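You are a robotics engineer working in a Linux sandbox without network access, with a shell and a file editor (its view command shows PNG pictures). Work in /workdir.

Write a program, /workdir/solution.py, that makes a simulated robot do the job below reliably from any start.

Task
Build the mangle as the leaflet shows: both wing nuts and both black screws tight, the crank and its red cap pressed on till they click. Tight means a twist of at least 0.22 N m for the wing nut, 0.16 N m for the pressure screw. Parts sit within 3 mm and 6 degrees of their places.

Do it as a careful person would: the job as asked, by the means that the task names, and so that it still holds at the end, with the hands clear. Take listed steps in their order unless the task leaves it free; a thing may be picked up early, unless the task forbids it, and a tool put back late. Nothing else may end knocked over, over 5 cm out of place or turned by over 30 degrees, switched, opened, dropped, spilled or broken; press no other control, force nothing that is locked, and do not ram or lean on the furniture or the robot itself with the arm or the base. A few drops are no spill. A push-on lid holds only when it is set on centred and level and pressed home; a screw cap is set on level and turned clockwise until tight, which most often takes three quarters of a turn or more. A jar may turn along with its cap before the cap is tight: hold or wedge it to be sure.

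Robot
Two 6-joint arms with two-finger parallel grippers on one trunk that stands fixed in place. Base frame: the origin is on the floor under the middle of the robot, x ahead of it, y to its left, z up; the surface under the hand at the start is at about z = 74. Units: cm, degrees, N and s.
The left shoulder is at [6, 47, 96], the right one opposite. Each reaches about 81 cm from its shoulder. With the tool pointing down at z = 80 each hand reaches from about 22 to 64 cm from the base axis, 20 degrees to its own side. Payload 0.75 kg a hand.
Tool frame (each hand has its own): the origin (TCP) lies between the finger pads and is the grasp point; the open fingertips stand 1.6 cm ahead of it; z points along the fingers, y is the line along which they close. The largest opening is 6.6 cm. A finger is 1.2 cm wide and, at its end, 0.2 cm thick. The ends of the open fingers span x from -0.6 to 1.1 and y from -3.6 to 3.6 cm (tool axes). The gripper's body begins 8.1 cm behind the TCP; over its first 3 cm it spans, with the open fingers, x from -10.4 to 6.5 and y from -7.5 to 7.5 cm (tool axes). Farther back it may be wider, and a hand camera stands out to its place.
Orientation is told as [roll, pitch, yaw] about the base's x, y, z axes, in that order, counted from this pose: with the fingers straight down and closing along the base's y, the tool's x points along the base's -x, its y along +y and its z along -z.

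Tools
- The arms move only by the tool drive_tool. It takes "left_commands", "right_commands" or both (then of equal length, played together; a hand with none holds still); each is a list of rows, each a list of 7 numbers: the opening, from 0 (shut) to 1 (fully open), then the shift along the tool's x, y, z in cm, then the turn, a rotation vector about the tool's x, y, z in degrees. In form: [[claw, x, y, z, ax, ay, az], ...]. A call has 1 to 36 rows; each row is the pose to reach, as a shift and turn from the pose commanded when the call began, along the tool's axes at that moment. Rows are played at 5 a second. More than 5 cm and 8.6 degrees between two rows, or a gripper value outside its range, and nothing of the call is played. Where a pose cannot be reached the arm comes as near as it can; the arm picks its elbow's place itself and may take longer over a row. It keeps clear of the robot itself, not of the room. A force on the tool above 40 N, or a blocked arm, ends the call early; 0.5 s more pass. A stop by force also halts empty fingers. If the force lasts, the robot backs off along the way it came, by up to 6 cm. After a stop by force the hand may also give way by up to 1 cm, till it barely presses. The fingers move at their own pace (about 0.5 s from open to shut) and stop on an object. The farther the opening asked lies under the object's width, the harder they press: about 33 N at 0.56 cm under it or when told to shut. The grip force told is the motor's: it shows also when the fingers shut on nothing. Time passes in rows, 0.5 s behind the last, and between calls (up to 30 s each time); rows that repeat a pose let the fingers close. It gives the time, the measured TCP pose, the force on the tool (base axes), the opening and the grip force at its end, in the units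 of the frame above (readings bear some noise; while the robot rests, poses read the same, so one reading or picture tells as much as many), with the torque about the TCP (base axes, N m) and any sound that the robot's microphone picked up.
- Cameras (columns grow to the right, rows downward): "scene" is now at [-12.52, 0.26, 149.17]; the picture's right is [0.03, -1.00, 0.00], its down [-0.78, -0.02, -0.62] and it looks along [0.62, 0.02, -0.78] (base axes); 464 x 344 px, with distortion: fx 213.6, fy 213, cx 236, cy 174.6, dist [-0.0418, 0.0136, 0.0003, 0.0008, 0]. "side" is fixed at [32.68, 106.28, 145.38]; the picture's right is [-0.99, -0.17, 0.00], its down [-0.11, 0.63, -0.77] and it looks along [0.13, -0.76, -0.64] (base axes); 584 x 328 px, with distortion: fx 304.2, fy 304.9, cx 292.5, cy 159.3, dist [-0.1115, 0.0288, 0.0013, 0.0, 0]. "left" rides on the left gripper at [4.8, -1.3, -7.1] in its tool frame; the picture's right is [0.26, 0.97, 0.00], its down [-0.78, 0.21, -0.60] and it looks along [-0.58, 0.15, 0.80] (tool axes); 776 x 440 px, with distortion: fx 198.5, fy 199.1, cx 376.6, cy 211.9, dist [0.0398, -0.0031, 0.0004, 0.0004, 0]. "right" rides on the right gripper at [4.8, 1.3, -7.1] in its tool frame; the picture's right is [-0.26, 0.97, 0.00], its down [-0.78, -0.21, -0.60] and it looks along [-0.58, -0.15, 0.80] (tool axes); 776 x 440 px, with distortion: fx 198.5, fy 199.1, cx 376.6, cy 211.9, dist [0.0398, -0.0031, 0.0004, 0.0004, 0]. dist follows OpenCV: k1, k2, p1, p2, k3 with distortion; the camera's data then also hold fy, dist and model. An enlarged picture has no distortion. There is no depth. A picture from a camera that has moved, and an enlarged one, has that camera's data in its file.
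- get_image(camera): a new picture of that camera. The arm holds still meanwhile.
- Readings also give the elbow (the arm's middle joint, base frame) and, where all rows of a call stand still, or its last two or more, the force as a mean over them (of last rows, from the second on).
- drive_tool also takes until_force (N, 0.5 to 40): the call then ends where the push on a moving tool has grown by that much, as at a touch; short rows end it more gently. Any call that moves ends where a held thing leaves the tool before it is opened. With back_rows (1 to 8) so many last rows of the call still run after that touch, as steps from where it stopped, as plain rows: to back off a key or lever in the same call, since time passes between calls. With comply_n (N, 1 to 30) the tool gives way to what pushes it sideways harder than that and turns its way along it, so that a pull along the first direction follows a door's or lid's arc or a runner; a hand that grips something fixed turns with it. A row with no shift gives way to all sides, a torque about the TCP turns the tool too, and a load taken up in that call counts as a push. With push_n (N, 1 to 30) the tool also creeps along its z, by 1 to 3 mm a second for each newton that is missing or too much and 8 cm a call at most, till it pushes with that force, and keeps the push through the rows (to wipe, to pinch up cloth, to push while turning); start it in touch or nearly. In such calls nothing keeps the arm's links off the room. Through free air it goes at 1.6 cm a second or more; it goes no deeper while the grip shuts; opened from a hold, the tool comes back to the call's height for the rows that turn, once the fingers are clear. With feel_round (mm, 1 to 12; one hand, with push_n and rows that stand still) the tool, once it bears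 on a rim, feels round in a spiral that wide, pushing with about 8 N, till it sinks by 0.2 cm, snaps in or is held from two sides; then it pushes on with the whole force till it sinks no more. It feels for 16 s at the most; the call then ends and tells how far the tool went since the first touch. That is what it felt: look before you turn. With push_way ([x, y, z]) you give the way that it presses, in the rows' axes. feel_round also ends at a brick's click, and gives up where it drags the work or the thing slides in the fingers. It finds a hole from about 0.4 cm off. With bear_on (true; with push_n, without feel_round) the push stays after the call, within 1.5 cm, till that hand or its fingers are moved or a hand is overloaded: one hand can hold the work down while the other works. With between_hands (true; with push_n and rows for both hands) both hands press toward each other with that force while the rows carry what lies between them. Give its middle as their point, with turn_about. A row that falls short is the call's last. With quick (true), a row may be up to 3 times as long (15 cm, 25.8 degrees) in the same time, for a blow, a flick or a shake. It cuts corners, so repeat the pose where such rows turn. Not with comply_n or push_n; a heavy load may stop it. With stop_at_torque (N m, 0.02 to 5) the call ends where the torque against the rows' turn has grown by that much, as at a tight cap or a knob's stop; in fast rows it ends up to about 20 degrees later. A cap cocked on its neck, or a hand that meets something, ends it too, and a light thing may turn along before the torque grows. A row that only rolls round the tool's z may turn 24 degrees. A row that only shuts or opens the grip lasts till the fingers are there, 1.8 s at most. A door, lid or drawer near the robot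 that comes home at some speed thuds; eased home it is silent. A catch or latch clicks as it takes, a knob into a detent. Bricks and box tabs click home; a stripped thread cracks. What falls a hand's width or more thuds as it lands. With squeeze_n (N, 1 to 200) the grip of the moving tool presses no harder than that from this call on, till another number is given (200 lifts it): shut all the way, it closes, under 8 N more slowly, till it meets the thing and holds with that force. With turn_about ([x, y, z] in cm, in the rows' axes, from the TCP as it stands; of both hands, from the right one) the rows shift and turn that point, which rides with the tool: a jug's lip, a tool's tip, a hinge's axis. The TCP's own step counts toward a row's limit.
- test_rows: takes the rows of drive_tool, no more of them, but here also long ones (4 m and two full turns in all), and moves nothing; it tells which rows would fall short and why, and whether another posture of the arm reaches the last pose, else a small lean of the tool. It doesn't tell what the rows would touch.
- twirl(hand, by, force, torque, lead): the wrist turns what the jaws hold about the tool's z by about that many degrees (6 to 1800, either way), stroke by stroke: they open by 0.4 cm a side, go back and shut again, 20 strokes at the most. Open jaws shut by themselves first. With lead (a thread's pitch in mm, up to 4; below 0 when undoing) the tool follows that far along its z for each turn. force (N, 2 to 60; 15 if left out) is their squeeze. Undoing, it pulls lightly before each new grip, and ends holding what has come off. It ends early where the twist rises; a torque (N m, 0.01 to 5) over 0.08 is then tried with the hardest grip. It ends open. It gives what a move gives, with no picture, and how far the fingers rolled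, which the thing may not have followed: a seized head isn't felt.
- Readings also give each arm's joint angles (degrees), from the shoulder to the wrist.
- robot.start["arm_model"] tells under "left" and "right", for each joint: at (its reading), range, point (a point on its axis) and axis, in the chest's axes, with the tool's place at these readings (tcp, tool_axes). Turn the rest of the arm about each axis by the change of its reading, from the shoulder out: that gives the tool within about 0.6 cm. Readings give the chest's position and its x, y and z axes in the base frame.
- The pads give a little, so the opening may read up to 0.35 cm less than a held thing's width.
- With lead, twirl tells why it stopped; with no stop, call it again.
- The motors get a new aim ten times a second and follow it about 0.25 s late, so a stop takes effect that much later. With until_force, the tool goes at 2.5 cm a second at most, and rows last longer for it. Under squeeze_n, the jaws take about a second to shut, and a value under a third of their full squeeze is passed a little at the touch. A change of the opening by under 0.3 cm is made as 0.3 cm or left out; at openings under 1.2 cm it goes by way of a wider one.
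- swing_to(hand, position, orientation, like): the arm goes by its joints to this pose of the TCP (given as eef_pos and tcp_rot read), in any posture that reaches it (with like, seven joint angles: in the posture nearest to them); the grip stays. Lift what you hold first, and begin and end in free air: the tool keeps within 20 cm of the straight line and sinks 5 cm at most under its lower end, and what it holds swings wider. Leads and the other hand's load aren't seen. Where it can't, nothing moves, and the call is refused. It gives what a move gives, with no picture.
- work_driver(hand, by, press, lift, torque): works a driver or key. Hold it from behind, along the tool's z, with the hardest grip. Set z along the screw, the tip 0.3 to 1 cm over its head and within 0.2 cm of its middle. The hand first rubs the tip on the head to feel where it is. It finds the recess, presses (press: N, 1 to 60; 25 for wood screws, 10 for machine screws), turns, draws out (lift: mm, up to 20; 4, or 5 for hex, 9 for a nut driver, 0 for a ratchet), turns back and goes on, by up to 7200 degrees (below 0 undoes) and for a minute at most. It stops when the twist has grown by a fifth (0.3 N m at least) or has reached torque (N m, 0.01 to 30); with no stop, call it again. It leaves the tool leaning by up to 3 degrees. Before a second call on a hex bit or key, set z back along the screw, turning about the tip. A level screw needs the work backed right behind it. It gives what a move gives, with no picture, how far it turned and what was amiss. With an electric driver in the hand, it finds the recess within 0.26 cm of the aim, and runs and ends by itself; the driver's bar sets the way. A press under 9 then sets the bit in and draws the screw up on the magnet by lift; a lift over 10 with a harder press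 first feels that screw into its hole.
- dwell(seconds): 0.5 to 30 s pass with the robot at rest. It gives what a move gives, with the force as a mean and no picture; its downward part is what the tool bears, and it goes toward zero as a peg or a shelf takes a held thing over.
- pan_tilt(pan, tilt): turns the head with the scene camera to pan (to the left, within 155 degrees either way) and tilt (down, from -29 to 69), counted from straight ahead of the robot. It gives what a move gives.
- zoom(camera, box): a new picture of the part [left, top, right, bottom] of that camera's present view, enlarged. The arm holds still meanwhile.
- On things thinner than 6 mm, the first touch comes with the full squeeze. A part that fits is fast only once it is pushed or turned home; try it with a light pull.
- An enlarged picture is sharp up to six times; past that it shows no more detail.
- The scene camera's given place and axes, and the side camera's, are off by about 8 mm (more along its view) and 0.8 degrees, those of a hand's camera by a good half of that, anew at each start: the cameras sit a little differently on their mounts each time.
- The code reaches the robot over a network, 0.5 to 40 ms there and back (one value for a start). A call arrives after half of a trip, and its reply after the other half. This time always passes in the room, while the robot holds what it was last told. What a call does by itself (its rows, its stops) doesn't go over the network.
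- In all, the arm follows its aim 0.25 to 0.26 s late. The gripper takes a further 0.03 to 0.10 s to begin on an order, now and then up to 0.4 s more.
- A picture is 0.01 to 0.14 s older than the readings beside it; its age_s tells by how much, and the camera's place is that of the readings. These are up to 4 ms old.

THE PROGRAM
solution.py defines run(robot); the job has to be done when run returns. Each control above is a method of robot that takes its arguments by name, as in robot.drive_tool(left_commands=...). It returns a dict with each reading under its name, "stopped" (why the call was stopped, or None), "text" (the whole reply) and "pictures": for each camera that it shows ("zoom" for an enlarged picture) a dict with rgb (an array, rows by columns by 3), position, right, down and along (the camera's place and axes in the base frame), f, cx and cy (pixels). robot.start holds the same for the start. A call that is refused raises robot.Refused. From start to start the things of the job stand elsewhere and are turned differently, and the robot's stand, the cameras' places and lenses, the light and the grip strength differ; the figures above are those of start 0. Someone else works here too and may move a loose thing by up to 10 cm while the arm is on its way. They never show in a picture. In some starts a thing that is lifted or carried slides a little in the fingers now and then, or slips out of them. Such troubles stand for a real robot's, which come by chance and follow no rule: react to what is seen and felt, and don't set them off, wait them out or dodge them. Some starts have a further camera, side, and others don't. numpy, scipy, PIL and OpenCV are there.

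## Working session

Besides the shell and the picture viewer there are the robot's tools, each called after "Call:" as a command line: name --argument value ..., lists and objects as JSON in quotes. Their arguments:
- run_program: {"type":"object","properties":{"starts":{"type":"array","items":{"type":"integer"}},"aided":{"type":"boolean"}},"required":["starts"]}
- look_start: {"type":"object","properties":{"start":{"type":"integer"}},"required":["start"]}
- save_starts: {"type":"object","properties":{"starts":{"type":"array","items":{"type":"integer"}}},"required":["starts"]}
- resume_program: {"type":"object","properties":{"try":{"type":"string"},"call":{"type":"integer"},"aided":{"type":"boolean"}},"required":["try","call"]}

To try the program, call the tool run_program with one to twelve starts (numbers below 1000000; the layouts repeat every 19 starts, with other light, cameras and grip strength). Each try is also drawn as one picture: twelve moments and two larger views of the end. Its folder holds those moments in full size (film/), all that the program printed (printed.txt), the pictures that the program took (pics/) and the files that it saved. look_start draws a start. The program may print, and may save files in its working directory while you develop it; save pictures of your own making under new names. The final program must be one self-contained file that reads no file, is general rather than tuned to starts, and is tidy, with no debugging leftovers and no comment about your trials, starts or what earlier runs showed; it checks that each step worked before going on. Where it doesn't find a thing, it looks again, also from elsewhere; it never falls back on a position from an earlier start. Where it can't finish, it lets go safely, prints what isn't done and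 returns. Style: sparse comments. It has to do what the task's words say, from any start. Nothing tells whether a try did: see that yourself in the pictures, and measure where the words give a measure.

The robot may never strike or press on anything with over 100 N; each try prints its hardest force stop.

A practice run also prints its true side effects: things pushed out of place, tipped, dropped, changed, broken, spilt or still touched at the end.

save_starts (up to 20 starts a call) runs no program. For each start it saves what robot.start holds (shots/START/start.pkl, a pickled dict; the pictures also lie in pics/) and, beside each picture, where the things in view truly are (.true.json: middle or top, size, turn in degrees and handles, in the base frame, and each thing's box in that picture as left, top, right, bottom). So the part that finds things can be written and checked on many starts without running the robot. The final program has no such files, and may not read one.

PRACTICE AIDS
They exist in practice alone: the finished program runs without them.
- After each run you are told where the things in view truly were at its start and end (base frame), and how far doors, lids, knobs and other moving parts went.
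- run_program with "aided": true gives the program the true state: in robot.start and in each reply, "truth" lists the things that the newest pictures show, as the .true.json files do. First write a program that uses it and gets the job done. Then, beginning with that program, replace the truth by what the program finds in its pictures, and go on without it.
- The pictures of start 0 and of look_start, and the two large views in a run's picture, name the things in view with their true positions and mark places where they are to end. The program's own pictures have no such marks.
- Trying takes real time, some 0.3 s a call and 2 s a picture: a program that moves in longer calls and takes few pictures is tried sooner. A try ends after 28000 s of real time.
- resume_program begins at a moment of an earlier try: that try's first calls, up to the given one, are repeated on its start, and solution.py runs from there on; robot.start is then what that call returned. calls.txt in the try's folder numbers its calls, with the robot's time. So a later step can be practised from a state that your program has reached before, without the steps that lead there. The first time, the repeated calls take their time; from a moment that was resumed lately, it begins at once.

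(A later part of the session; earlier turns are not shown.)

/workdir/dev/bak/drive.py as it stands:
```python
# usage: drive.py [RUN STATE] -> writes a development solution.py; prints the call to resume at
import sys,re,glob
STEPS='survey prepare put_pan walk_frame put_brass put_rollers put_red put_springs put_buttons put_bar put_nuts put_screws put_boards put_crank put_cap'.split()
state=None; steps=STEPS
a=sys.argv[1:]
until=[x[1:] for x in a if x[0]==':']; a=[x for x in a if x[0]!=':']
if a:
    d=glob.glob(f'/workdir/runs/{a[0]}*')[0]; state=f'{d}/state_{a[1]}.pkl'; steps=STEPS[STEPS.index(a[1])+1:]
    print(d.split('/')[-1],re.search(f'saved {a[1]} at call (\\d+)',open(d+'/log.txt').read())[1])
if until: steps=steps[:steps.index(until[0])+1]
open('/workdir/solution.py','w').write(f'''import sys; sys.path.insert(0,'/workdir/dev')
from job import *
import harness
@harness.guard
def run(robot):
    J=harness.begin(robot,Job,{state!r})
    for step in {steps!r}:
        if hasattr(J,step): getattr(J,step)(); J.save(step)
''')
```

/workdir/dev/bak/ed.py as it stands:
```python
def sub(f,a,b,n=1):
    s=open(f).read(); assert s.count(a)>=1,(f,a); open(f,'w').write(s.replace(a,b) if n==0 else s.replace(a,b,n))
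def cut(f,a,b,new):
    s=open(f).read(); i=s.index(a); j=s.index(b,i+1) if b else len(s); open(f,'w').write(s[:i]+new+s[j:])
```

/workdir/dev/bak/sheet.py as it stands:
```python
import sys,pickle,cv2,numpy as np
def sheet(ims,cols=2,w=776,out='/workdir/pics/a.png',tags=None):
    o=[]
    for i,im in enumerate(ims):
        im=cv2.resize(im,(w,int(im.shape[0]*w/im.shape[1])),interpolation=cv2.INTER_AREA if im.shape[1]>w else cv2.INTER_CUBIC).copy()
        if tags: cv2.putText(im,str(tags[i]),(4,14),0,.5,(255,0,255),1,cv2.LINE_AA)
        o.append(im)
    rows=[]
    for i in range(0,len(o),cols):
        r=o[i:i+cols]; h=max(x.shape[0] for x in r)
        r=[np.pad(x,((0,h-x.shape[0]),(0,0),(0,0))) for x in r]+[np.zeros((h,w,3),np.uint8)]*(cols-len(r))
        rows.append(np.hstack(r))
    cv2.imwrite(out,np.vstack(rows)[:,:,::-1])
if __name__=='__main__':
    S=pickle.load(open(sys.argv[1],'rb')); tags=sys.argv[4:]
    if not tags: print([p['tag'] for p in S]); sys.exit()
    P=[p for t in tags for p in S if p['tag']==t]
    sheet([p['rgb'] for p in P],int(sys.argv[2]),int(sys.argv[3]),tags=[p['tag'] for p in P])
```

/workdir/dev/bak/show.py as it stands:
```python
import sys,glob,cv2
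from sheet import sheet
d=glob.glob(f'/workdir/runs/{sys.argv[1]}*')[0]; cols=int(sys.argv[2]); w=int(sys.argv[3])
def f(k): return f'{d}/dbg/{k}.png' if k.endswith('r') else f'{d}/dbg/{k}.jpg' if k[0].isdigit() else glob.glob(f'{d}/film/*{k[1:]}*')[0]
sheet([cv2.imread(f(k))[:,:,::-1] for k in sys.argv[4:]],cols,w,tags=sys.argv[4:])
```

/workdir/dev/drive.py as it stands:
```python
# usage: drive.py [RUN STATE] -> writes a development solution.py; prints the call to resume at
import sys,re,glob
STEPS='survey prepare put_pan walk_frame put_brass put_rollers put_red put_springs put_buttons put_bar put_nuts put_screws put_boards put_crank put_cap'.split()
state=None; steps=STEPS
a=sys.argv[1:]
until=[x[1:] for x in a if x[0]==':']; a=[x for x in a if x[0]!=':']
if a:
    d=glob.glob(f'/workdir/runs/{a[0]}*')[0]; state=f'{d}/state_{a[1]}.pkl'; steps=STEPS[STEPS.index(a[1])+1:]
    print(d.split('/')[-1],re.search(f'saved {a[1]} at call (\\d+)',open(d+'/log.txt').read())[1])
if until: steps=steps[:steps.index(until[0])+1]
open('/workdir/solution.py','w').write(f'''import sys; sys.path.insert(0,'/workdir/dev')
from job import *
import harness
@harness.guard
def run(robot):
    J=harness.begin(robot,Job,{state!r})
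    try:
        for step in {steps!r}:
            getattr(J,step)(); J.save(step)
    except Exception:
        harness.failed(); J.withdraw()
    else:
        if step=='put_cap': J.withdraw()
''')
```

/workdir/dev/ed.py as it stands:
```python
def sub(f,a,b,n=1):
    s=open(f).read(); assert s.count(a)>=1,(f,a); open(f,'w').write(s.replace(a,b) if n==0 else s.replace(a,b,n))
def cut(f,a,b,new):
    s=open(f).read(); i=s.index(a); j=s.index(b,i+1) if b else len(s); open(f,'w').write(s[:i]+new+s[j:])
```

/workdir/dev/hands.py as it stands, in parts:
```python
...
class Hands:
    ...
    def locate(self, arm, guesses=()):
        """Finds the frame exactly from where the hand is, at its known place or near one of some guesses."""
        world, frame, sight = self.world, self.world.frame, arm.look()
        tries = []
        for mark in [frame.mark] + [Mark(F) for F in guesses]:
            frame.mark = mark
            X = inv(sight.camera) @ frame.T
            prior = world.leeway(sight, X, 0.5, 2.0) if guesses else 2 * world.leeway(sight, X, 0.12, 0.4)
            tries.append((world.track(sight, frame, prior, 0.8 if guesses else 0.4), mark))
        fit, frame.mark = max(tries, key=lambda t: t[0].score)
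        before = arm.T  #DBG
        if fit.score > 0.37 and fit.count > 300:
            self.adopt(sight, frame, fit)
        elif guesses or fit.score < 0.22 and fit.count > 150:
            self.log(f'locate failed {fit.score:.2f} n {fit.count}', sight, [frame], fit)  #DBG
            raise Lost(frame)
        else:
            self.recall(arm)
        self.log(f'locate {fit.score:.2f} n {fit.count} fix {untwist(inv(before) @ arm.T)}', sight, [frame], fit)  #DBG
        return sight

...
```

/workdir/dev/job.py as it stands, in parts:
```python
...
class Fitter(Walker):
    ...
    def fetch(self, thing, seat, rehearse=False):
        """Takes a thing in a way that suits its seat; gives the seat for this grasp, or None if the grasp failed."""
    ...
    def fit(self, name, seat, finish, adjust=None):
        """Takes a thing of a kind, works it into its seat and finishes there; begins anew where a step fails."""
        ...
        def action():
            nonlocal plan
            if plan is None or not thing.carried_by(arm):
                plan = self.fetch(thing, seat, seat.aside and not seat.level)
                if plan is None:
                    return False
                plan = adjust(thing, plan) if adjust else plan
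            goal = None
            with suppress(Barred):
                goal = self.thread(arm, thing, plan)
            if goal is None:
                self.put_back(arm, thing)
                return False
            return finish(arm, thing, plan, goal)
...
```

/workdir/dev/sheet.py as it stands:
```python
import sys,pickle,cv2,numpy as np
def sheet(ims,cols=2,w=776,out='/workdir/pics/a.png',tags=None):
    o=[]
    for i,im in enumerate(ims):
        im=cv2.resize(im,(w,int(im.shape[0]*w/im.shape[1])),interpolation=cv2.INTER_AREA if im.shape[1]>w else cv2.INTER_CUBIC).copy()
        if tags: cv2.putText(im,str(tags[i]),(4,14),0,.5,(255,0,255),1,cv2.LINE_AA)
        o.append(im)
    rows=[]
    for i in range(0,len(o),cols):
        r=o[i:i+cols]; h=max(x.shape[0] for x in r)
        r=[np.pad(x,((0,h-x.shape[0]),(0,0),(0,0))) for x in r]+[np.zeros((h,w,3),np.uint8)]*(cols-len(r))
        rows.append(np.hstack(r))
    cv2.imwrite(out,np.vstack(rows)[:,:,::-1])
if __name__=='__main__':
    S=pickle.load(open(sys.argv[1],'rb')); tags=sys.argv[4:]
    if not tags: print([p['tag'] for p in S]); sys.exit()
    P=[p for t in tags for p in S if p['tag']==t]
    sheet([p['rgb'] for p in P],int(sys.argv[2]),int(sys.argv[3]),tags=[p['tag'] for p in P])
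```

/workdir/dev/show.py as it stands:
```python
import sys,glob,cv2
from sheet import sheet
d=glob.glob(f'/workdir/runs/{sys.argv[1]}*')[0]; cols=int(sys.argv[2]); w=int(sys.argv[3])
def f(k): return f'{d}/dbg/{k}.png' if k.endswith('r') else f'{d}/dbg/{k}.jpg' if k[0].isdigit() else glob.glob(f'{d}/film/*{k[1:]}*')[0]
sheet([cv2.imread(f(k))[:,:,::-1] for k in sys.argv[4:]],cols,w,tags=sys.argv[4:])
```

View /workdir/runs/053_start3/film.png

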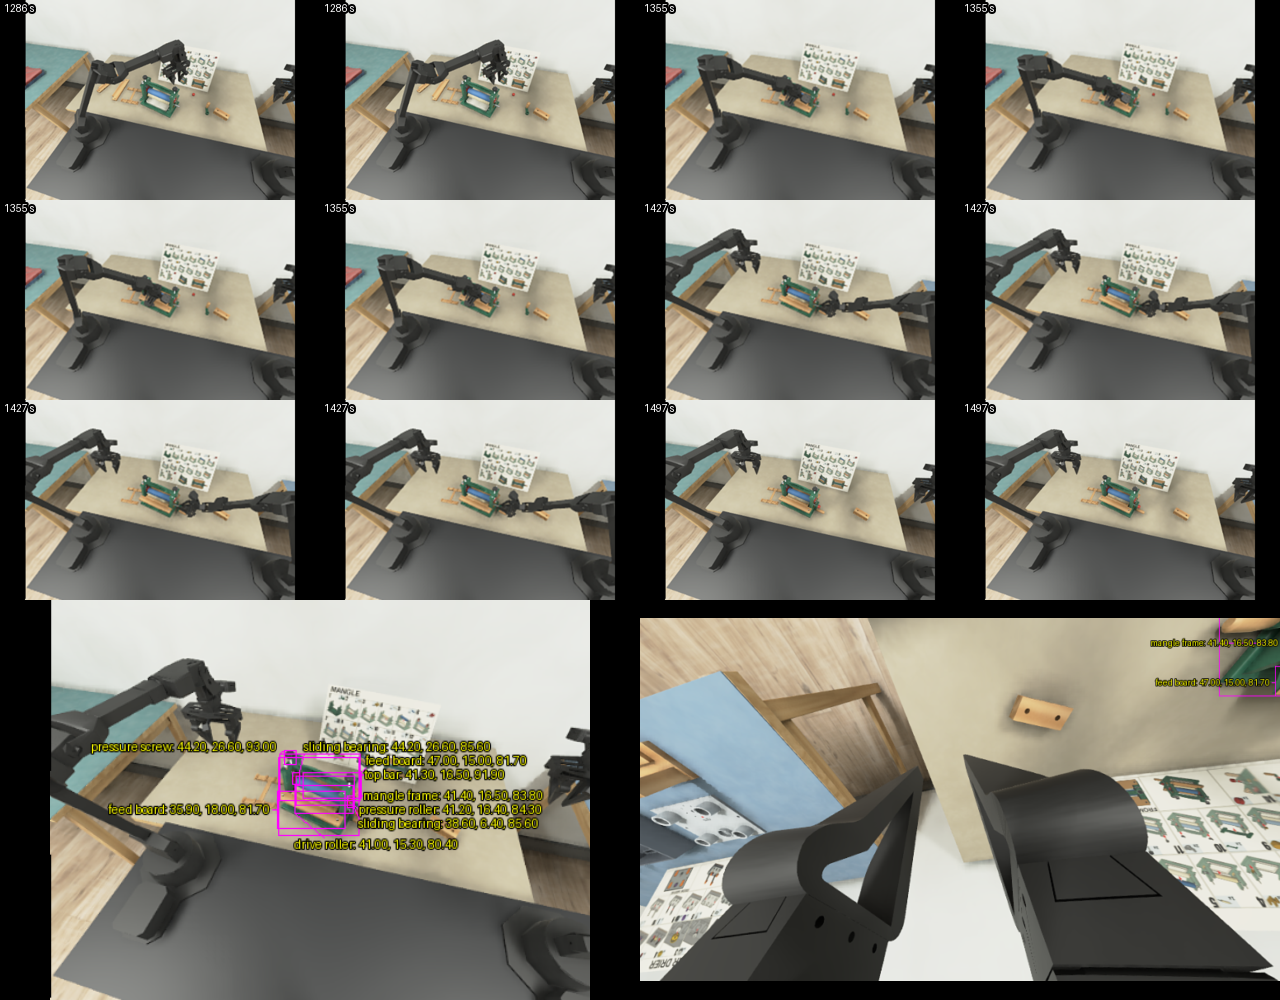

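```bash
cd /workdir/dev; ./lg 053 "fetch crank" | grep -v "stack" | cut -c1-150 | head -70
```

```text
[1003 1360s] fetch crank lean 30 height 0.0
[1006 1371s] spot crank 0.70 edges 0.65 <17>
[1014 1378s] take crank right miss [-0.14 0.03 0.02 0.02 0.13 -0.29] opening 2.32 settle [0.49, 0.13, 0.13, 0.07]
[1017 1386s] locate 0.67 n 288 fix [0. 0. 0. 0. 0. 0.] <18>
[1018 1386s] holds crank 0.55 [0. -0.04 0.02 0.51 0.27 -1.18] 0.56 [-0.03 -0.02 0.09 1.31 0.81 -1.2 ] <19>
[1019 1386s] shaft 0.35 n 44 [14.78 -0.15 6.26] <20>
[1022 1388s] holds crank 0.52 [-0.01 0.01 0.01 0.21 0.01 -0.06] 0.54 [-0.05 0.01 0.09 1.15 0.88 0.22] <21>
[1025 1391s] settle [0.33, 0.17, 0.14, 0.08]
[1026 1392s] feed -0.30 [-0.03 -0.17 -0.1 ] 0.4 f [-0.36 0.5 2.48]
[1027 1393s] feed -0.50 [0.06 -0.14 -0.31] 0.4 f [-1.56 -0. 1.88]
[1028 1394s] feed -0.71 [0.02 -0.2 -0.38] 0.6 f [-0.89 1. 3.56]
[1029 1400s] rubbed [0.13 -0.41 -0.32] 0.9 f [-1.05 -0.1 5.26]
[1030 1401s] feed -0.72 [0.14 -0.41 -0.32] 1.0 f [0.76 -5. 3.94]
[1031 1407s] rubbed [0.15 -0.42 -0.33] 0.9 f [-0.92 0.9 3.46]
[1032 1408s] feed -0.73 [0.14 -0.41 -0.34] 1.0 f [0.4 -5.2 2.59]
[1034 1409s] holds crank 0.49 [-0.02 -0.02 0.01 0.72 -0.48 -0.74] 0.53 [-0.05 0.01 0.08 1.89 -0.38 -0.8 ] <22>
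[1036 1410s] settle [0.35, 0.27, 0.04]
[1037 1412s] feed -0.30 [-0.07 -0.19 -0.13] 0.5 f [-1.7 0.4 2.12]
[1038 1412s] feed -0.53 [-0.05 -0.1 -0.38] 0.7 f [-2.31 2.3 6.33]
[1039 1414s] feed -0.78 [0.03 -0.22 -0.45] 0.8 f [-3.46 6.4 13.9 ]
[1040 1419s] rubbed [0.36 -0.27 -0.61] 0.5 f [0.27 3.2 3.66]
[1041 1420s] feed -1.01 [0.38 -0.25 -0.65] 0.5 f [-1.64 2.4 9.57]
[1042 1426s] rubbed [0.22 -0.1 -0.85] 0.7 f [-0.62 0.3 0.38]
[1043 1427s] feed -1.25 [0.2 -0.11 -1.05] 0.5 f [-1.17 1.9 2.91]
[1044 1428s] lower 1.17 [0.44 0.24 -0.08] f [-2. -7. 4.]
[1045 1430s] lower 0.30 [0.47 0.27 -0.07] f [-3.9 -7.2 4.4]
[1046 1431s] push 6 [0.69 0.19 -0.07] 0.8 f [2.4 2.21 -0.5 ]
[1047 1433s] push 9 [0.65 0.17 -0.07] 0.7 f [4.91 2.9 -0. ]
[1048 1434s] push 12 [0.55 0.12 -0.08] 0.8 f [6.61 1.6 -0.7 ]
[1049 1436s] push 15 [0.32 0.03 -0.07] 0.6 f [7.95 2.79 -3.3 ]
[1050 1437s] push 18 [0.08 0.04 -0.02] 0.7 f [8.34 3.62 -4.1 ]
[1058 1445s] lower 0.10 [0.42 0.03 -0.47] f [-3.4 -6.2 1.6]
[1059 1447s] push 6 [0.49 0.15 -0.33] 0.9 f [11.9 0.45 1. ]
[1060 1448s] push 9 [0.43 0.25 -0.31] 1.0 f [13.3 -0.1 1.4]
[1061 1450s] push 12 [0.44 0.21 -0.33] 0.6 f [17.57 -0.18 2.1 ]
[1062 1451s] push 15 [0.38 0.26 -0.29] 0.7 f [19.83 -0.5 1.1 ]
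 [1063] drive_tool stopped=None heard=snap
[1063 1453s] push 18 [0.32 0.22 -0.23] 0.7 f [23.15 -0.11 0.9 ]
[1065 1455s] === saved put_crank at call 1065
[1065 1455s] fetch cap lean 30 height 0.0
[1067 1461s] spot cap 0.82 edges 0.75 <23>
[1073 1467s] take cap right miss [-0.01 -0.03 0.02 -0.11 -0.16 0.31] opening 2.05 settle [0.34, 0.07]
[1076 1474s] locate 0.56 n 346 fix [-0.33 -0.22 0.11 -0.17 -0.23 -0.12] <24>
[1077 1474s] holds cap 0.76 [0.02 0.04 -0. -0.14 -0.03 0.02] 0.76 [0.03 0.02 0.03 -0.08 -1.71 0.16] <25>
[1078 1474s] shaft 0.61 n 48 [14.84 -0.06 6.47] <26>
[1081 1477s] holds cap 0.77 [0.01 0.01 -0.02 -0.02 0.05 0. ] 0.77 [0.02 0.01 -0.04 -0.05 0.29 0.06] <27>
[1085 1480s] settle [0.27, 0.1, 0.26, 0.16, 0.23]
[1086 1481s] feed -0.30 [0.01 0.05 -0.43] 0.7 f [-0.96 1.5 1.82]
[1087 1482s] feed -0.83 [0.03 0.02 -0.87] 0.5 f [-1.89 0.5 2.59]
[1088 1483s] lower 0.30 [0.17 0.1 -0.03] f [-6.3 -13.5 6.2]
 [1089] drive_tool stopped=None heard=snap
[1089 1484s] push 6 [0.36 0.1 0.02] 0.6 f [19.54 -2.86 6.6 ]
[1093 1489s] === saved put_cap at call 1093
```

```bash
cd /workdir/dev; python - <<'E'
from ed import *
sub('hands.py',"if fit.score > 0.37 and fit.count > 300:","if fit.score > 0.37 and fit.count > 300 or fit.score > 0.52 and fit.count > 200:")
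sub('job.py',"self.fetch(thing, seat, seat.aside and not seat.level)","self.fetch(thing, seat, seat.aside and name != 'cap')")
E
python drive.py
```

```text
(no output)
```

Call:
run_program --starts '[4,5,6,7]' --aided true

```text
start 4: the program ran to its end; ended at 1099 s after 781 calls; force stops 0; side effects: none; picture: runs/054_start4/film.png
truly, at the start (base frame, cm): mangle frame middle [54.4, 21.8, 83.8], turned -94.0 degrees; drip pan middle [64.5, -14.8, 75.0], turned -90.0 degrees; drive roller middle [53.2, 40.0, 76.8], turned -95.0 degrees; pressure roller middle [52.3, 47.7, 76.8], turned -95.0 degrees; top bar middle [36.6, 20.3, 75.3], turned -84.0 degrees; brass bearing middle [32.1, 2.5, 75.1], turned -102.0 degrees; sliding bearing middle [37.9, 3.7, 75.7], turned -82.0 degrees; coil spring middle [44.6, -7.9, 75.4], turned -87.0 degrees; spring button middle [34.3, -8.2, 74.7], turned -63.0 degrees; feed board middle [47.1, 56.3, 74.5], turned -3.0 degrees; brass bearing middle [32.7, -2.7, 75.1], turned -77.0 degrees; sliding bearing middle [39.5, -1.2, 75.7], turned -90.0 degrees; coil spring middle [40.1, -13.5, 75.4], turned -98.0 degrees; spring button middle [35.7, -12.8, 74.7], turned -68.0 degrees; feed board middle [47.9, 67.3, 74.5], turned 11.0 degrees; wing nut middle [48.8, 0.0, 75.0], turned -18.0 degrees
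truly, at the end (base frame, cm): mangle frame middle [43.9, 22.6, 83.8], turned -112.0 degrees; drip pan middle [43.8, 22.7, 76.6], turned -112.0 degrees; drive roller middle [43.3, 21.4, 80.4], turned 158.0 degrees; pressure roller middle [44.1, 22.5, 84.3], turned 158.0 degrees; top bar middle [43.9, 22.6, 91.9], turned -112.0 degrees; brass bearing middle [47.8, 32.5, 79.7], turned -112.0 degrees; sliding bearing middle [47.8, 32.4, 85.6], turned -112.0 degrees; coil spring middle [47.7, 32.4, 87.5], turned -51.0 degrees; spring button middle [47.5, 32.4, 89.0], turned -26.0 degrees; feed board middle [47.1, 56.3, 74.5], turned -3.0 degrees; brass bearing middle [39.9, 13.0, 79.7], turned -112.0 degrees; sliding bearing middle [39.9, 12.9, 85.6], turned -112.0 degrees; coil spring middle [39.8, 12.9, 87.5], turned -8.0 degrees; spring button middle [39.6, 12.9, 89.0], turned -31.0 degrees; feed board middle [47.9, 67.3, 74.5], turned 11.0 degrees; wing nut middle [44.9, 33.5, 92.8], turned 48.0 degrees
 "/workdir/dev/hands.py", line 532, in regain
    raise Trouble(f'lost the {thing.name}')
world.Trouble: lost the screw

real 1143

start 5: the program ran to its end; ended at 422 s after 308 calls; force stops 0; side effects: none; picture: runs/054_start5/film.png
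truly, at the start (base frame, cm): mangle frame middle [57.1, 7.9, 83.8], turned -93.0 degrees; drip pan middle [60.8, -27.1, 75.0], turned -94.0 degrees; drive roller middle [51.7, 30.2, 76.8], turned -95.0 degrees; pressure roller middle [50.9, 37.9, 76.8], turned -95.0 degrees; top bar middle [33.2, 10.6, 75.3], turned -91.0 degrees; brass bearing middle [31.3, -7.6, 75.1], turned -102.0 degrees; sliding bearing middle [37.2, -8.2, 75.7], turned -83.0 degrees; coil spring middle [34.5, -21.0, 75.4], turned -115.0 degrees; spring button middle [30.3, -19.0, 74.7], turned -101.0 degrees; feed board middle [50.4, 47.1, 74.5], turned -2.0 degrees; brass bearing middle [43.3, -2.5, 75.1], turned -108.0 degrees; sliding bearing middle [32.5, -14.6, 75.7], turned -97.0 degrees; coil spring middle [37.9, -14.0, 75.4], turned -109.0 degrees; spring button middle [32.8, -30.1, 74.7], turned -71.0 degrees; feed board middle [52.2, 57.1, 74.5], turned 1.0 degrees; wing nut middle [37.2, -4.0, 75.0], turned 14.0 degrees
truly, at the end (base frame, cm): mangle frame middle [39.2, 12.5, 83.8], turned -96.0 degrees; drip pan middle [39.2, 12.5, 76.6], turned -96.0 degrees; drive roller middle [51.7, 30.2, 76.8], turned -95.0 degrees; pressure roller middle [50.9, 37.9, 76.8], turned -95.0 degrees; top bar middle [45.2, 68.4, 75.3], turned -1.0 degrees; brass bearing middle [31.3, -7.6, 75.1], turned -102.0 degrees; sliding bearing middle [37.2, -8.2, 75.7], turned -83.0 degrees; coil spring middle [34.5, -21.0, 75.4], turned -115.0 degrees; spring button middle [30.3, -19.0, 74.7], turned -101.0 degrees; feed board middle [50.4, 47.1, 74.5], turned -2.0 degrees; brass bearing middle [33.1, 57.9, 75.1], turned -121.0 degrees; sliding bearing middle [32.5, -14.6, 75.7], turned -97.0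 degrees; coil spring middle [37.9, -14.0, 75.4], turned -109.0 degrees; spring button middle [32.8, -30.1, 74.7], turned -71.0 degrees; feed board middle [52.2, 57.1, 74.5], turned 1.0 degrees; wing nut middle [37.2, -4.0, 75.0], turned 14.0 degrees
raise Trouble('the frame could not be brought within reach')
world.Trouble: the frame could not be brought within reach

real 357

start 6: the program ran to its end; ended at 273 s after 197 calls; force stops 0; side effects: none; picture: runs/054_start6/film.png
truly, at the start (base frame, cm): mangle frame middle [56.8, 19.6, 83.8], turned -103.0 degrees; drip pan middle [64.0, -14.5, 75.0], turned -102.0 degrees; drive roller middle [53.5, 40.0, 76.8], turned -83.0 degrees; pressure roller middle [51.1, 47.3, 76.8], turned -83.0 degrees; top bar middle [37.1, 19.4, 75.3], turned -100.0 degrees; brass bearing middle [30.1, -0.6, 75.1], turned -89.0 degrees; sliding bearing middle [51.9, -4.5, 75.7], turned -87.0 degrees; coil spring middle [40.2, -6.5, 75.4], turned -69.0 degrees; spring button middle [36.2, -10.8, 74.7], turned -91.0 degrees; feed board middle [50.0, 56.1, 74.5], turned 0.0 degrees; brass bearing middle [33.3, -6.3, 75.1], turned -83.0 degrees; sliding bearing middle [39.3, 0.8, 75.7], turned -95.0 degrees; coil spring middle [37.3, -20.3, 75.4], turned -91.0 degrees; spring button middle [35.9, -16.1, 74.7], turned -124.0 degrees; feed board middle [57.9, 64.6, 74.5], turned 5.0 degrees; wing nut middle [46.8, 2.4, 75.0], turned 7.0 degrees
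truly, at the end (base frame, cm): mangle frame middle [56.8, 19.6, 83.8], turned -103.0 degrees; drip pan middle [36.7, 15.8, 75.0], turned -105.0 degrees; drive roller middle [53.5, 40.0, 76.8], turned -83.0 degrees; pressure roller middle [51.1, 47.3, 76.8], turned -83.0 degrees; top bar middle [42.8, 70.7, 75.3], turned 30.0 degrees; brass bearing middle [30.1, -0.6, 75.1], turned -89.0 degrees; sliding bearing middle [51.9, -4.5, 75.7], turned -87.0 degrees; coil spring middle [40.2, -6.5, 75.4], turned -69.0 degrees; spring button middle [36.2, -10.8, 74.7], turned -91.0 degrees; feed board middle [50.0, 56.1, 74.5], turned 0.0 degrees; brass bearing middle [33.3, -6.3, 75.1], turned -83.0 degrees; sliding bearing middle [39.3, 0.8, 75.7], turned -95.0 degrees; coil spring middle [37.3, -20.3, 75.4], turned -91.0 degrees; spring button middle [35.9, -16.1, 74.7], turned -124.0 degrees; feed board middle [57.9, 64.6, 74.5], turned 5.0 degrees; wing nut middle [46.8, 2.4, 75.0], turned 7.0 degrees
Trouble(f'the {thing.name} could not be brought within reach')
world.Trouble: the pan could not be brought within reach

real 215

start 7: the program ran to its end; ended at 372 s after 279 calls; force stops 0; side effects: none; picture: runs/054_start7/film.png
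truly, at the start (base frame, cm): mangle frame middle [55.6, 11.3, 83.8], turned -84.0 degrees; drip pan middle [60.5, -25.6, 75.0], turned -69.0 degrees; drive roller middle [49.0, 30.0, 76.8], turned -87.0 degrees; pressure roller middle [47.2, 37.5, 76.8], turned -87.0 degrees; top bar middle [37.2, 9.9, 75.3], turned -98.0 degrees; brass bearing middle [30.8, -8.0, 75.1], turned -77.0 degrees; sliding bearing middle [37.1, -5.9, 75.7], turned -81.0 degrees; coil spring middle [41.3, -15.5, 75.4], turned -124.0 degrees; spring button middle [35.0, -22.1, 74.7], turned -85.0 degrees; feed board middle [42.8, 45.6, 74.5], turned 2.0 degrees; brass bearing middle [32.4, -13.3, 75.1], turned -98.0 degrees; sliding bearing middle [49.2, -4.6, 75.7], turned -92.0 degrees; coil spring middle [31.1, -23.0, 75.4], turned -106.0 degrees; spring button middle [31.9, -29.7, 74.7], turned -78.0 degrees; feed board middle [54.0, 59.1, 74.5], turned -18.0 degrees; wing nut middle [41.2, -10.9, 75.0], turned -10.0 degrees
truly, at the end (base frame, cm): mangle frame middle [35.7, 11.6, 83.8], turned -91.0 degrees; drip pan middle [35.6, 11.7, 76.6], turned -91.0 degrees; drive roller middle [49.0, 30.0, 76.8], turned -87.0 degrees; pressure roller middle [47.2, 37.5, 76.8], turned -87.0 degrees; top bar middle [48.5, 69.3, 75.3], turned 0.0 degrees; brass bearing middle [30.8, -8.0, 75.1], turned -77.0 degrees; sliding bearing middle [37.1, -5.9, 75.7], turned -81.0 degrees; coil spring middle [41.3, -15.5, 75.4], turned -124.0 degrees; spring button middle [35.0, -22.1, 74.7], turned -85.0 degrees; feed board middle [42.8, 45.6, 74.5], turned 2.0 degrees; brass bearing middle [32.4, -13.3, 75.1], turned -98.0 degrees; sliding bearing middle [49.2, -4.6, 75.7], turned -92.0 degrees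; coil spring middle [31.1, -23.0, 75.4], turned -106.0 degrees; spring button middle [31.9, -29.7, 74.7], turned -78.0 degrees; feed board middle [54.0, 59.1, 74.5], turned -18.0 degrees; wing nut middle [41.2, -10.9, 75.0], turned -10.0 degrees
raise Trouble('the frame could not be brought within reach')
world.Trouble: the frame could not be brought within reach

real 330
```

```bash
cd /workdir/dev; python an.py 054 | cut -c1-420
```

```text
===== 054_start4
29 shift top bar by left =prepare@45
45 shift pan by right 35 holds0.32[0. 0.04 -0.51]<11>
61 pan 15 locate 0.58 n 942[0.27 -0.04 0.06]<12> S0.64/0.07 =put_pan@88
88 walk [54.13 22.11 -93.71] reach -5.3 goal [42. 23.11 -100. ] 5.3 {[97] stopped=stopped in row 2 (left hand): the arm was blocked; the }
102 walk [49.17 22.53 -109.44] reach -1.5 goal [42. 23.11 -100. ] 5.3 w0.6 w0.6 w0.6 w2.0 |back off w3.7 =walk_frame@159
159 brass h5.2 |note Barred('no free way for the left arm') |back off
160 brass h5.2 |note Barred('no free way for the left arm') |back off
161 brass h5.2 |note Barred('no free way for the left arm') |back off
162 brass h5.2 {[174] stopped=stopped in row 4 (left hand): the held thing left the } |recover brass bearing near [32.94 1.15 74. ] |search brass bearing 0.52 [32.64 2.18 74. ] [-0. 0. 1.] |search brass bearing 0.52 [32.65 2.18 74. ] [0. -0. 1.] <30>
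179 brass h5.2 S0.56/0.16
205 brass h4.4 S0.65/0.07
231 drive roller 19 S0.69/0.38
258 blue roller 19 holds0.88[-0.16 0.29 0.19]<54> S0.83/0.36
281 red 24 h0.4 S0.47/0.10
307 red 12 h0.4 S0.56/0.27 =put_red@333
333 spring 24 S0.65/0.29
357 shift spring by right |recover spring near [33.98 -1.27 74. ] |search spring 0.69 [37.4 -8.02 74. ] [0. 0. 1.] |search spring 0.63 [37.54 -7.99 74. ] [0. 0. 1.] <81>
371 shift spring by right
385 spring S0.59/0.22
412 button 12 holds0.65[0.08 0.04 2.68]<93> rub-0.14 rub-0.5 S0.67/0.20
438 button 24 holds0.75[0.02 0.08 -3.13]<102> rub-0.62 S0.67/0.36 =put_buttons@463
463 top bar S0.70/0.13 =put_bar@490
490 shift wing nut by right 24 spot[0.36, 0.40]<112>
505 wing nut turns 6.14 
590 shift wing nut by left 24 spot[0.40, 0.45]<119>
607 wing nut turns 6.12 =put_nuts@690
690 carry by right 45 rub0.18 rub0.1 rub0.07 rub0.18 rub0.13 S0.53/0.17
739 carry by left {[749] stopped=stopped in row 2 (left hand): the held thing left the } |recover screw near [40.12 12.07 74.6 ] |search screw 0.43 [49.47 5.15 75.58] [-1. -0. 0.] |search screw 0.33 [49.69 5.35 75.58] [-1. -0. 0.] <139> |search screw 0.33 [24.79 21.73 80.02] [0. -0. -1.] |search screw 0.00 [24.79 21.73 80.02] [0. -0. -1.] <140> |search screw 0.00 [56.2 16.73 74.6 ] [0. -0. 1.] |search screw 0.00 [56.
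world.Trouble: lost the screw
===== 054_start5
29 shift top bar by left =prepare@46
46 shift pan by right
64 pan 15 S0.64/0.29 =put_pan@89
89 shift brass by left 24
105 walk [57. 8.18 -92.13] reach -15.5 goal [37. 14.18 -105. ] 2.6 w-12.1 {[128] stopped=stopped in row 2 (left hand): the arm was blocked; the}
133 walk [51.82 9.09 -110.88] reach -10.8 goal [37. 14.18 -105. ] 2.6 w-8.5 w-5.3 w-2.6 w-1.8 w-0.9 w-3.2 w-3.0 w-2.5 w-0.9
251 walk [39.95 12.87 -94.15] reach -1.0 goal [37. 13.87 -105. ] 2.4 w-1.0 w-0.9 w-0.9 locate 0.52 n 1007[0.22 0.03 0.34]<51>
world.Trouble: the frame could not be brought within reach
===== 054_start6
29 shift top bar by left =prepare@45
45 shift pan by right 24 holds0.28[0. 0.07 0.08]<11>
63 pan 15 {[77] stopped=stopped in row 10 (left hand): the held thing left the } |recover pan near [32.68 24.31 74. ] |search pan 0.82 [39.62 25.41 74. ] [0. -0. 1.] |search pan 0.84 [39.71 25.3 75.98] [-0. 0. -1.] <14>
82 shift pan by left 180
98 shift pan by left 180 miss[-0.35 0.31 -0.33]
114 shift pan by left 180
124 shift pan by left 180 spot[0.46, 0.39]<20>
126 shift pan by left 180
128 shift pan by left 180
144 shift pan by left 180
160 shift pan by left 180
178 shift pan by left 180
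world.Trouble: the pan could not be brought within reach
===== 054_start7
29 shift top bar by left =prepare@46
46 shift pan by right 12
63 pan 15 S0.59/0.38 =put_pan@89
89 walk [56.44 10.6 -84.97] reach -14.3 goal [36. 13.6 -95. ] 1.9 w-9.0 locate 0.38 n 959[-0.05 -0.01 -0.21]<20> locate failed 0.29 n 895 <21><21> |recover frame near [45.14 12.53 74. ] |search frame 0.41 [46.67 11.9 74. ] [0. 0. 1.] |search frame 0.43 [46.68 11.93 74. ] [0. 0. 1.] <22>
120 walk [46.68 11.93 -76.84] reach -7.1 goal [36. 13.6 -95. ] 1.9 w-5.9 w-3.7 w-2.0 w-2.0 w-2.2 w-1.7 w-2.5 w-1.3 w-2.2 w-2.6
264 walk [37.93 10.49 -82.84] reach -2.3 goal [37. 13.87 -100. ] 1.9 w-0.2
world.Trouble: the frame could not be brought within reach
```

```bash
cd /workdir/dev; python show.py 054_start6 3 520 13 14 14r 15 16 20; ./lg 054_start6 "fetch pan" | head -24 | cut -c1-150
```

```text
[63 115s] fetch pan lean 15 height 0.0
[66 125s] locate 0.59 n 958 fix [0.04 0.19 -0.25 -0.03 -0.34 0.23] <12>
[68 128s] spot pan 0.68 edges 0.65 <13>
[75 135s] take pan left miss [-0.27 0.08 -0.1 -0.19 -0.59 0.08] opening 0.23 settle [0.24, 0.16, 0.15, 0.23]
 [77] drive_tool stopped=stopped in row 10 (left hand): the held thing left the tool; the commanded pose is now the measured one heard=None
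[77 139s] recover pan near [32.68 24.31 74. ]
[81 144s] search pan 0.82 [39.62 25.41 74. ] [0. -0. 1.]
[82 144s] search pan 0.84 [39.71 25.3 75.98] [-0. 0. -1.] <14>
[82 144s] shift pan by left to [37. 24.] -75 lean 180
[84 150s] spot pan 0.80 edges 0.82 <15>
[91 157s] take pan left miss [-0.14 0.28 -0.27 -0.5 -0.45 -0.12] opening 0.23 settle [0.16, 0.13, 0.32, 0.3]
[94 159s] holds pan 0.73 [0. 0.02 0. -0.31 0.19 0.14] 0.73 [0. 0.02 0.07 -0.68 0.27 0.04] <16>
[98 164s] shift pan by left to [37. 24.] -75 lean 180
[100 166s] spot pan 0.67 edges 0.67 <17>
[107 174s] take pan left miss [-0.35 0.31 -0.33 -0.43 -0.58 -0.42] opening 0.23 settle [0.2, 0.19, 0.19, 0.22]
[110 176s] holds pan 0.40 [-0. 0.01 -0.04 -0.52 -0.45 0.35] 0.38 [0.18 0. -0.07 -0.36 -0.7 0.53] <18>
[114 180s] shift pan by left to [37. 24.] -75 lean 180
[116 182s] spot pan 0.67 edges 0.67 <19>
[122 189s] take pan left miss [-0.02 0.04 -0.04 0.27 0.16 -0.06] opening 0.0 settle [0.14, 0.11, 0.07]
[124 191s] shift pan by left to [38. 24.] -120 lean 180
[126 196s] spot pan 0.46 edges 0.39 <20>
[126 196s] shift pan by left to [36. 18.] -90 lean 180
[128 201s] spot pan 0.75 edges 0.86 <21>
[128 201s] shift pan by left to [36. 15.] -90 lean 180
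```

View /workdir/pics/a.png

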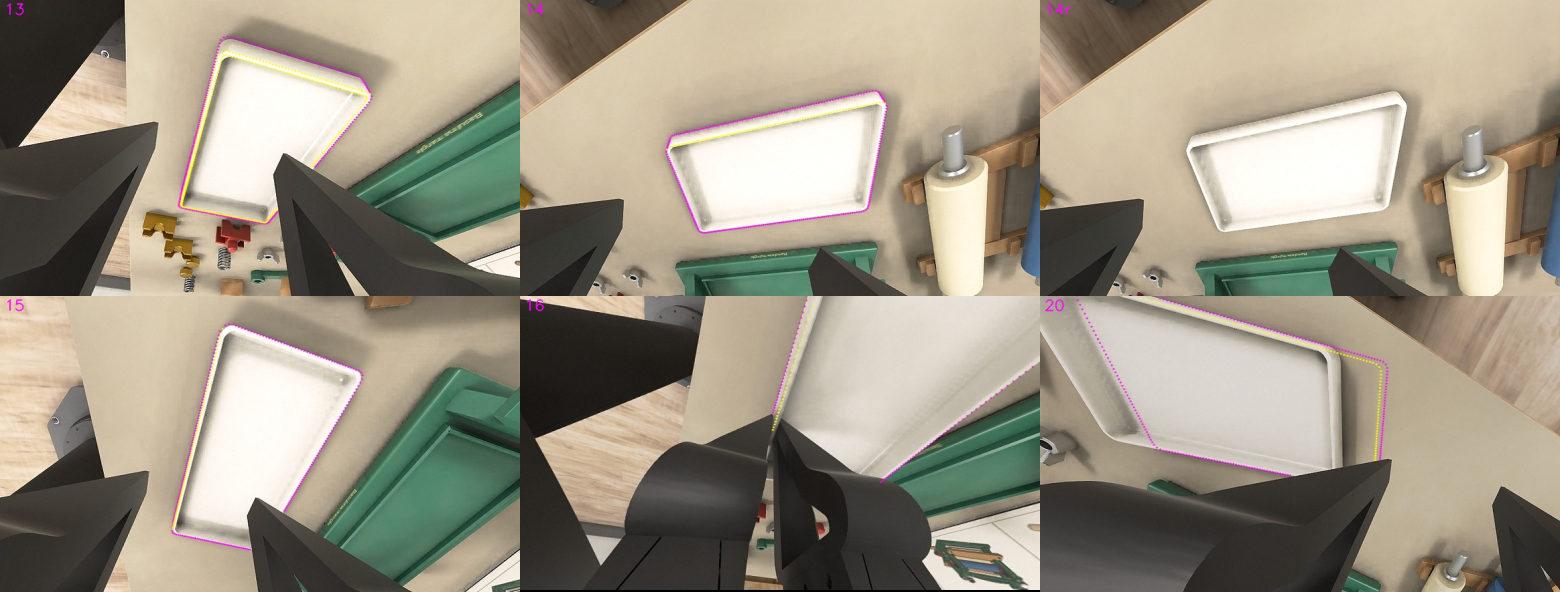

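```bash
cd /workdir/dev; ./lg 054_start4 "carry by right" | grep -v "stack\|truth\|feed" | cut -c1-150 | head -44; python show.py 054_start4 3 520 133 134 135 138 139 139r
```

```text
[690 951s] carry by right lean 45 to [10.5 0. 16.5]
[694 959s] spot screw 0.56 edges 0.49 <126>
[699 964s] take screw right miss [-0.04 0.11 0.04 -0.06 -0.02 -0.37] opening 3.02 settle [0.37, 0.12, 0.12]
[702 970s] locate 0.50 n 757 fix [-0.08 0.14 0.05 0.13 0.18 0.19] <127>
[703 970s] holds screw 0.42 [0.01 -0.02 -0.01 0.47 0.6 -0.39] 0.43 [-0.05 -0. 0.09 0.92 0.37 -0.54] <128>
[705 972s] locate 0.51 n 625 fix [0.04 -0.01 -0.03 0. 0.04 0.05] <129>
[706 972s] holds screw 0.43 [0. 0.01 -0.01 0.12 0.29 -0.08] 0.43 [-0.06 0.01 0.09 0.48 -0.47 -0.2 ] <130>
[708 973s] settle [0.29, 0.14, 0.07]
[710 980s] rubbed [-0.07 -0.05 0.18] 0.6 f [-5.28 1.19 -0.4 ]
[712 987s] rubbed [-0.1 0.01 0.1 ] 0.6 f [-5.37 1.16 0.6 ]
[715 988s] locate 0.52 n 542 fix [0.01 0.01 0.01 -0. -0.01 0.03] <131>
[716 988s] holds screw 0.43 [0. 0.02 -0.01 0.1 0.25 -0.04] 0.44 [0.2 0.02 0.08 -0.12 2.22 0.28] <132>
[717 990s] settle [0.14, 0.09]
[719 996s] rubbed [0.03 0.04 0.07] 0.7 f [-4.8 1.91 0.6 ]
[721 1003s] rubbed [-0.04 -0.03 0.18] 0.7 f [-3.5 0.48 0.1 ]
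[724 1005s] locate 0.49 n 664 fix [0.02 -0.01 0.02 0.03 0.03 0.02] <133>
[725 1005s] holds screw 0.42 [0.01 0.01 -0.01 0.13 -0.41 -0.07] 0.45 [0.07 0.02 -0.1 0.26 -0.9 0.06] <134>
[729 1008s] settle [0.55, 0.3, 0.21, 0.15, 0.06]
[731 1015s] rubbed [0.11 -0.04 0.13] 0.1 f [0.39 -0.17 -0.6 ]
[734 1017s] lower -0.10 [0.11 -0.02 0.13] f [1.8 2.2 1.3]
[738 1020s] locate 0.51 n 709 fix [-0.03 0. 0.04 -0.02 0.05 0.03] <135>
[739 1020s] inspect screw 0.53 n 281 off [0.02 -0.02 -0.02] [0.32 1.46 0.65] of [0.53 0.47 0.52] <136>
[739 1020s] seated screw 0.53 off 0.17
[739 1020s] carry by left lean 0 to [-10.5 0. 16.5]
[742 1030s] locate 0.50 n 850 fix [0.13 -0.06 0.02 0.04 -0.08 0.17] <137>
[743 1030s] inspect screw 0.48 n 257 off [-0.05 -0.01 -0.13] [-0.03 -0.5 0.98] of [0.48] <138>
[748 1035s] take screw left miss [0.18 0.01 0.23 0.18 0.47 0.01] opening 3.06 settle [0.26, 0.03]
 [749] drive_tool stopped=stopped in row 2 (left hand): the held thing left the tool; the commanded pose is now the measured one heard=None
[749 1036s] recover screw near [40.12 12.07 74.6 ]
[753 1040s] search screw 0.43 [49.47 5.15 75.58] [-1. -0. 0.]
[754 1040s] search screw 0.33 [49.69 5.35 75.58] [-1. -0. 0.] <139>
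[756 1046s] search screw 0.33 [24.79 21.73 80.02] [0. -0. -1.]
[757 1046s] search screw 0.00 [24.79 21.73 80.02] [0. -0. -1.] <140>
[774 1072s] search screw 0.00 [56.2 16.73 74.6 ] [0. -0. 1.]
[776 1080s] search screw 0.00 [56.2 16.73 74.6 ] [0. -0. 1.]
[779 1091s] search screw 0.00 [56.2 16.73 74.6 ] [0. -0. 1.]
 hands.py", line 468, in persist
 job.py", line 469, in action
 hands.py", line 311, in take
 arm.py", line 262, in line
 arm.py", line 270, in trace
 arm.py", line 217, in follow
 arm.py", line 192, in send
world.Lost
```

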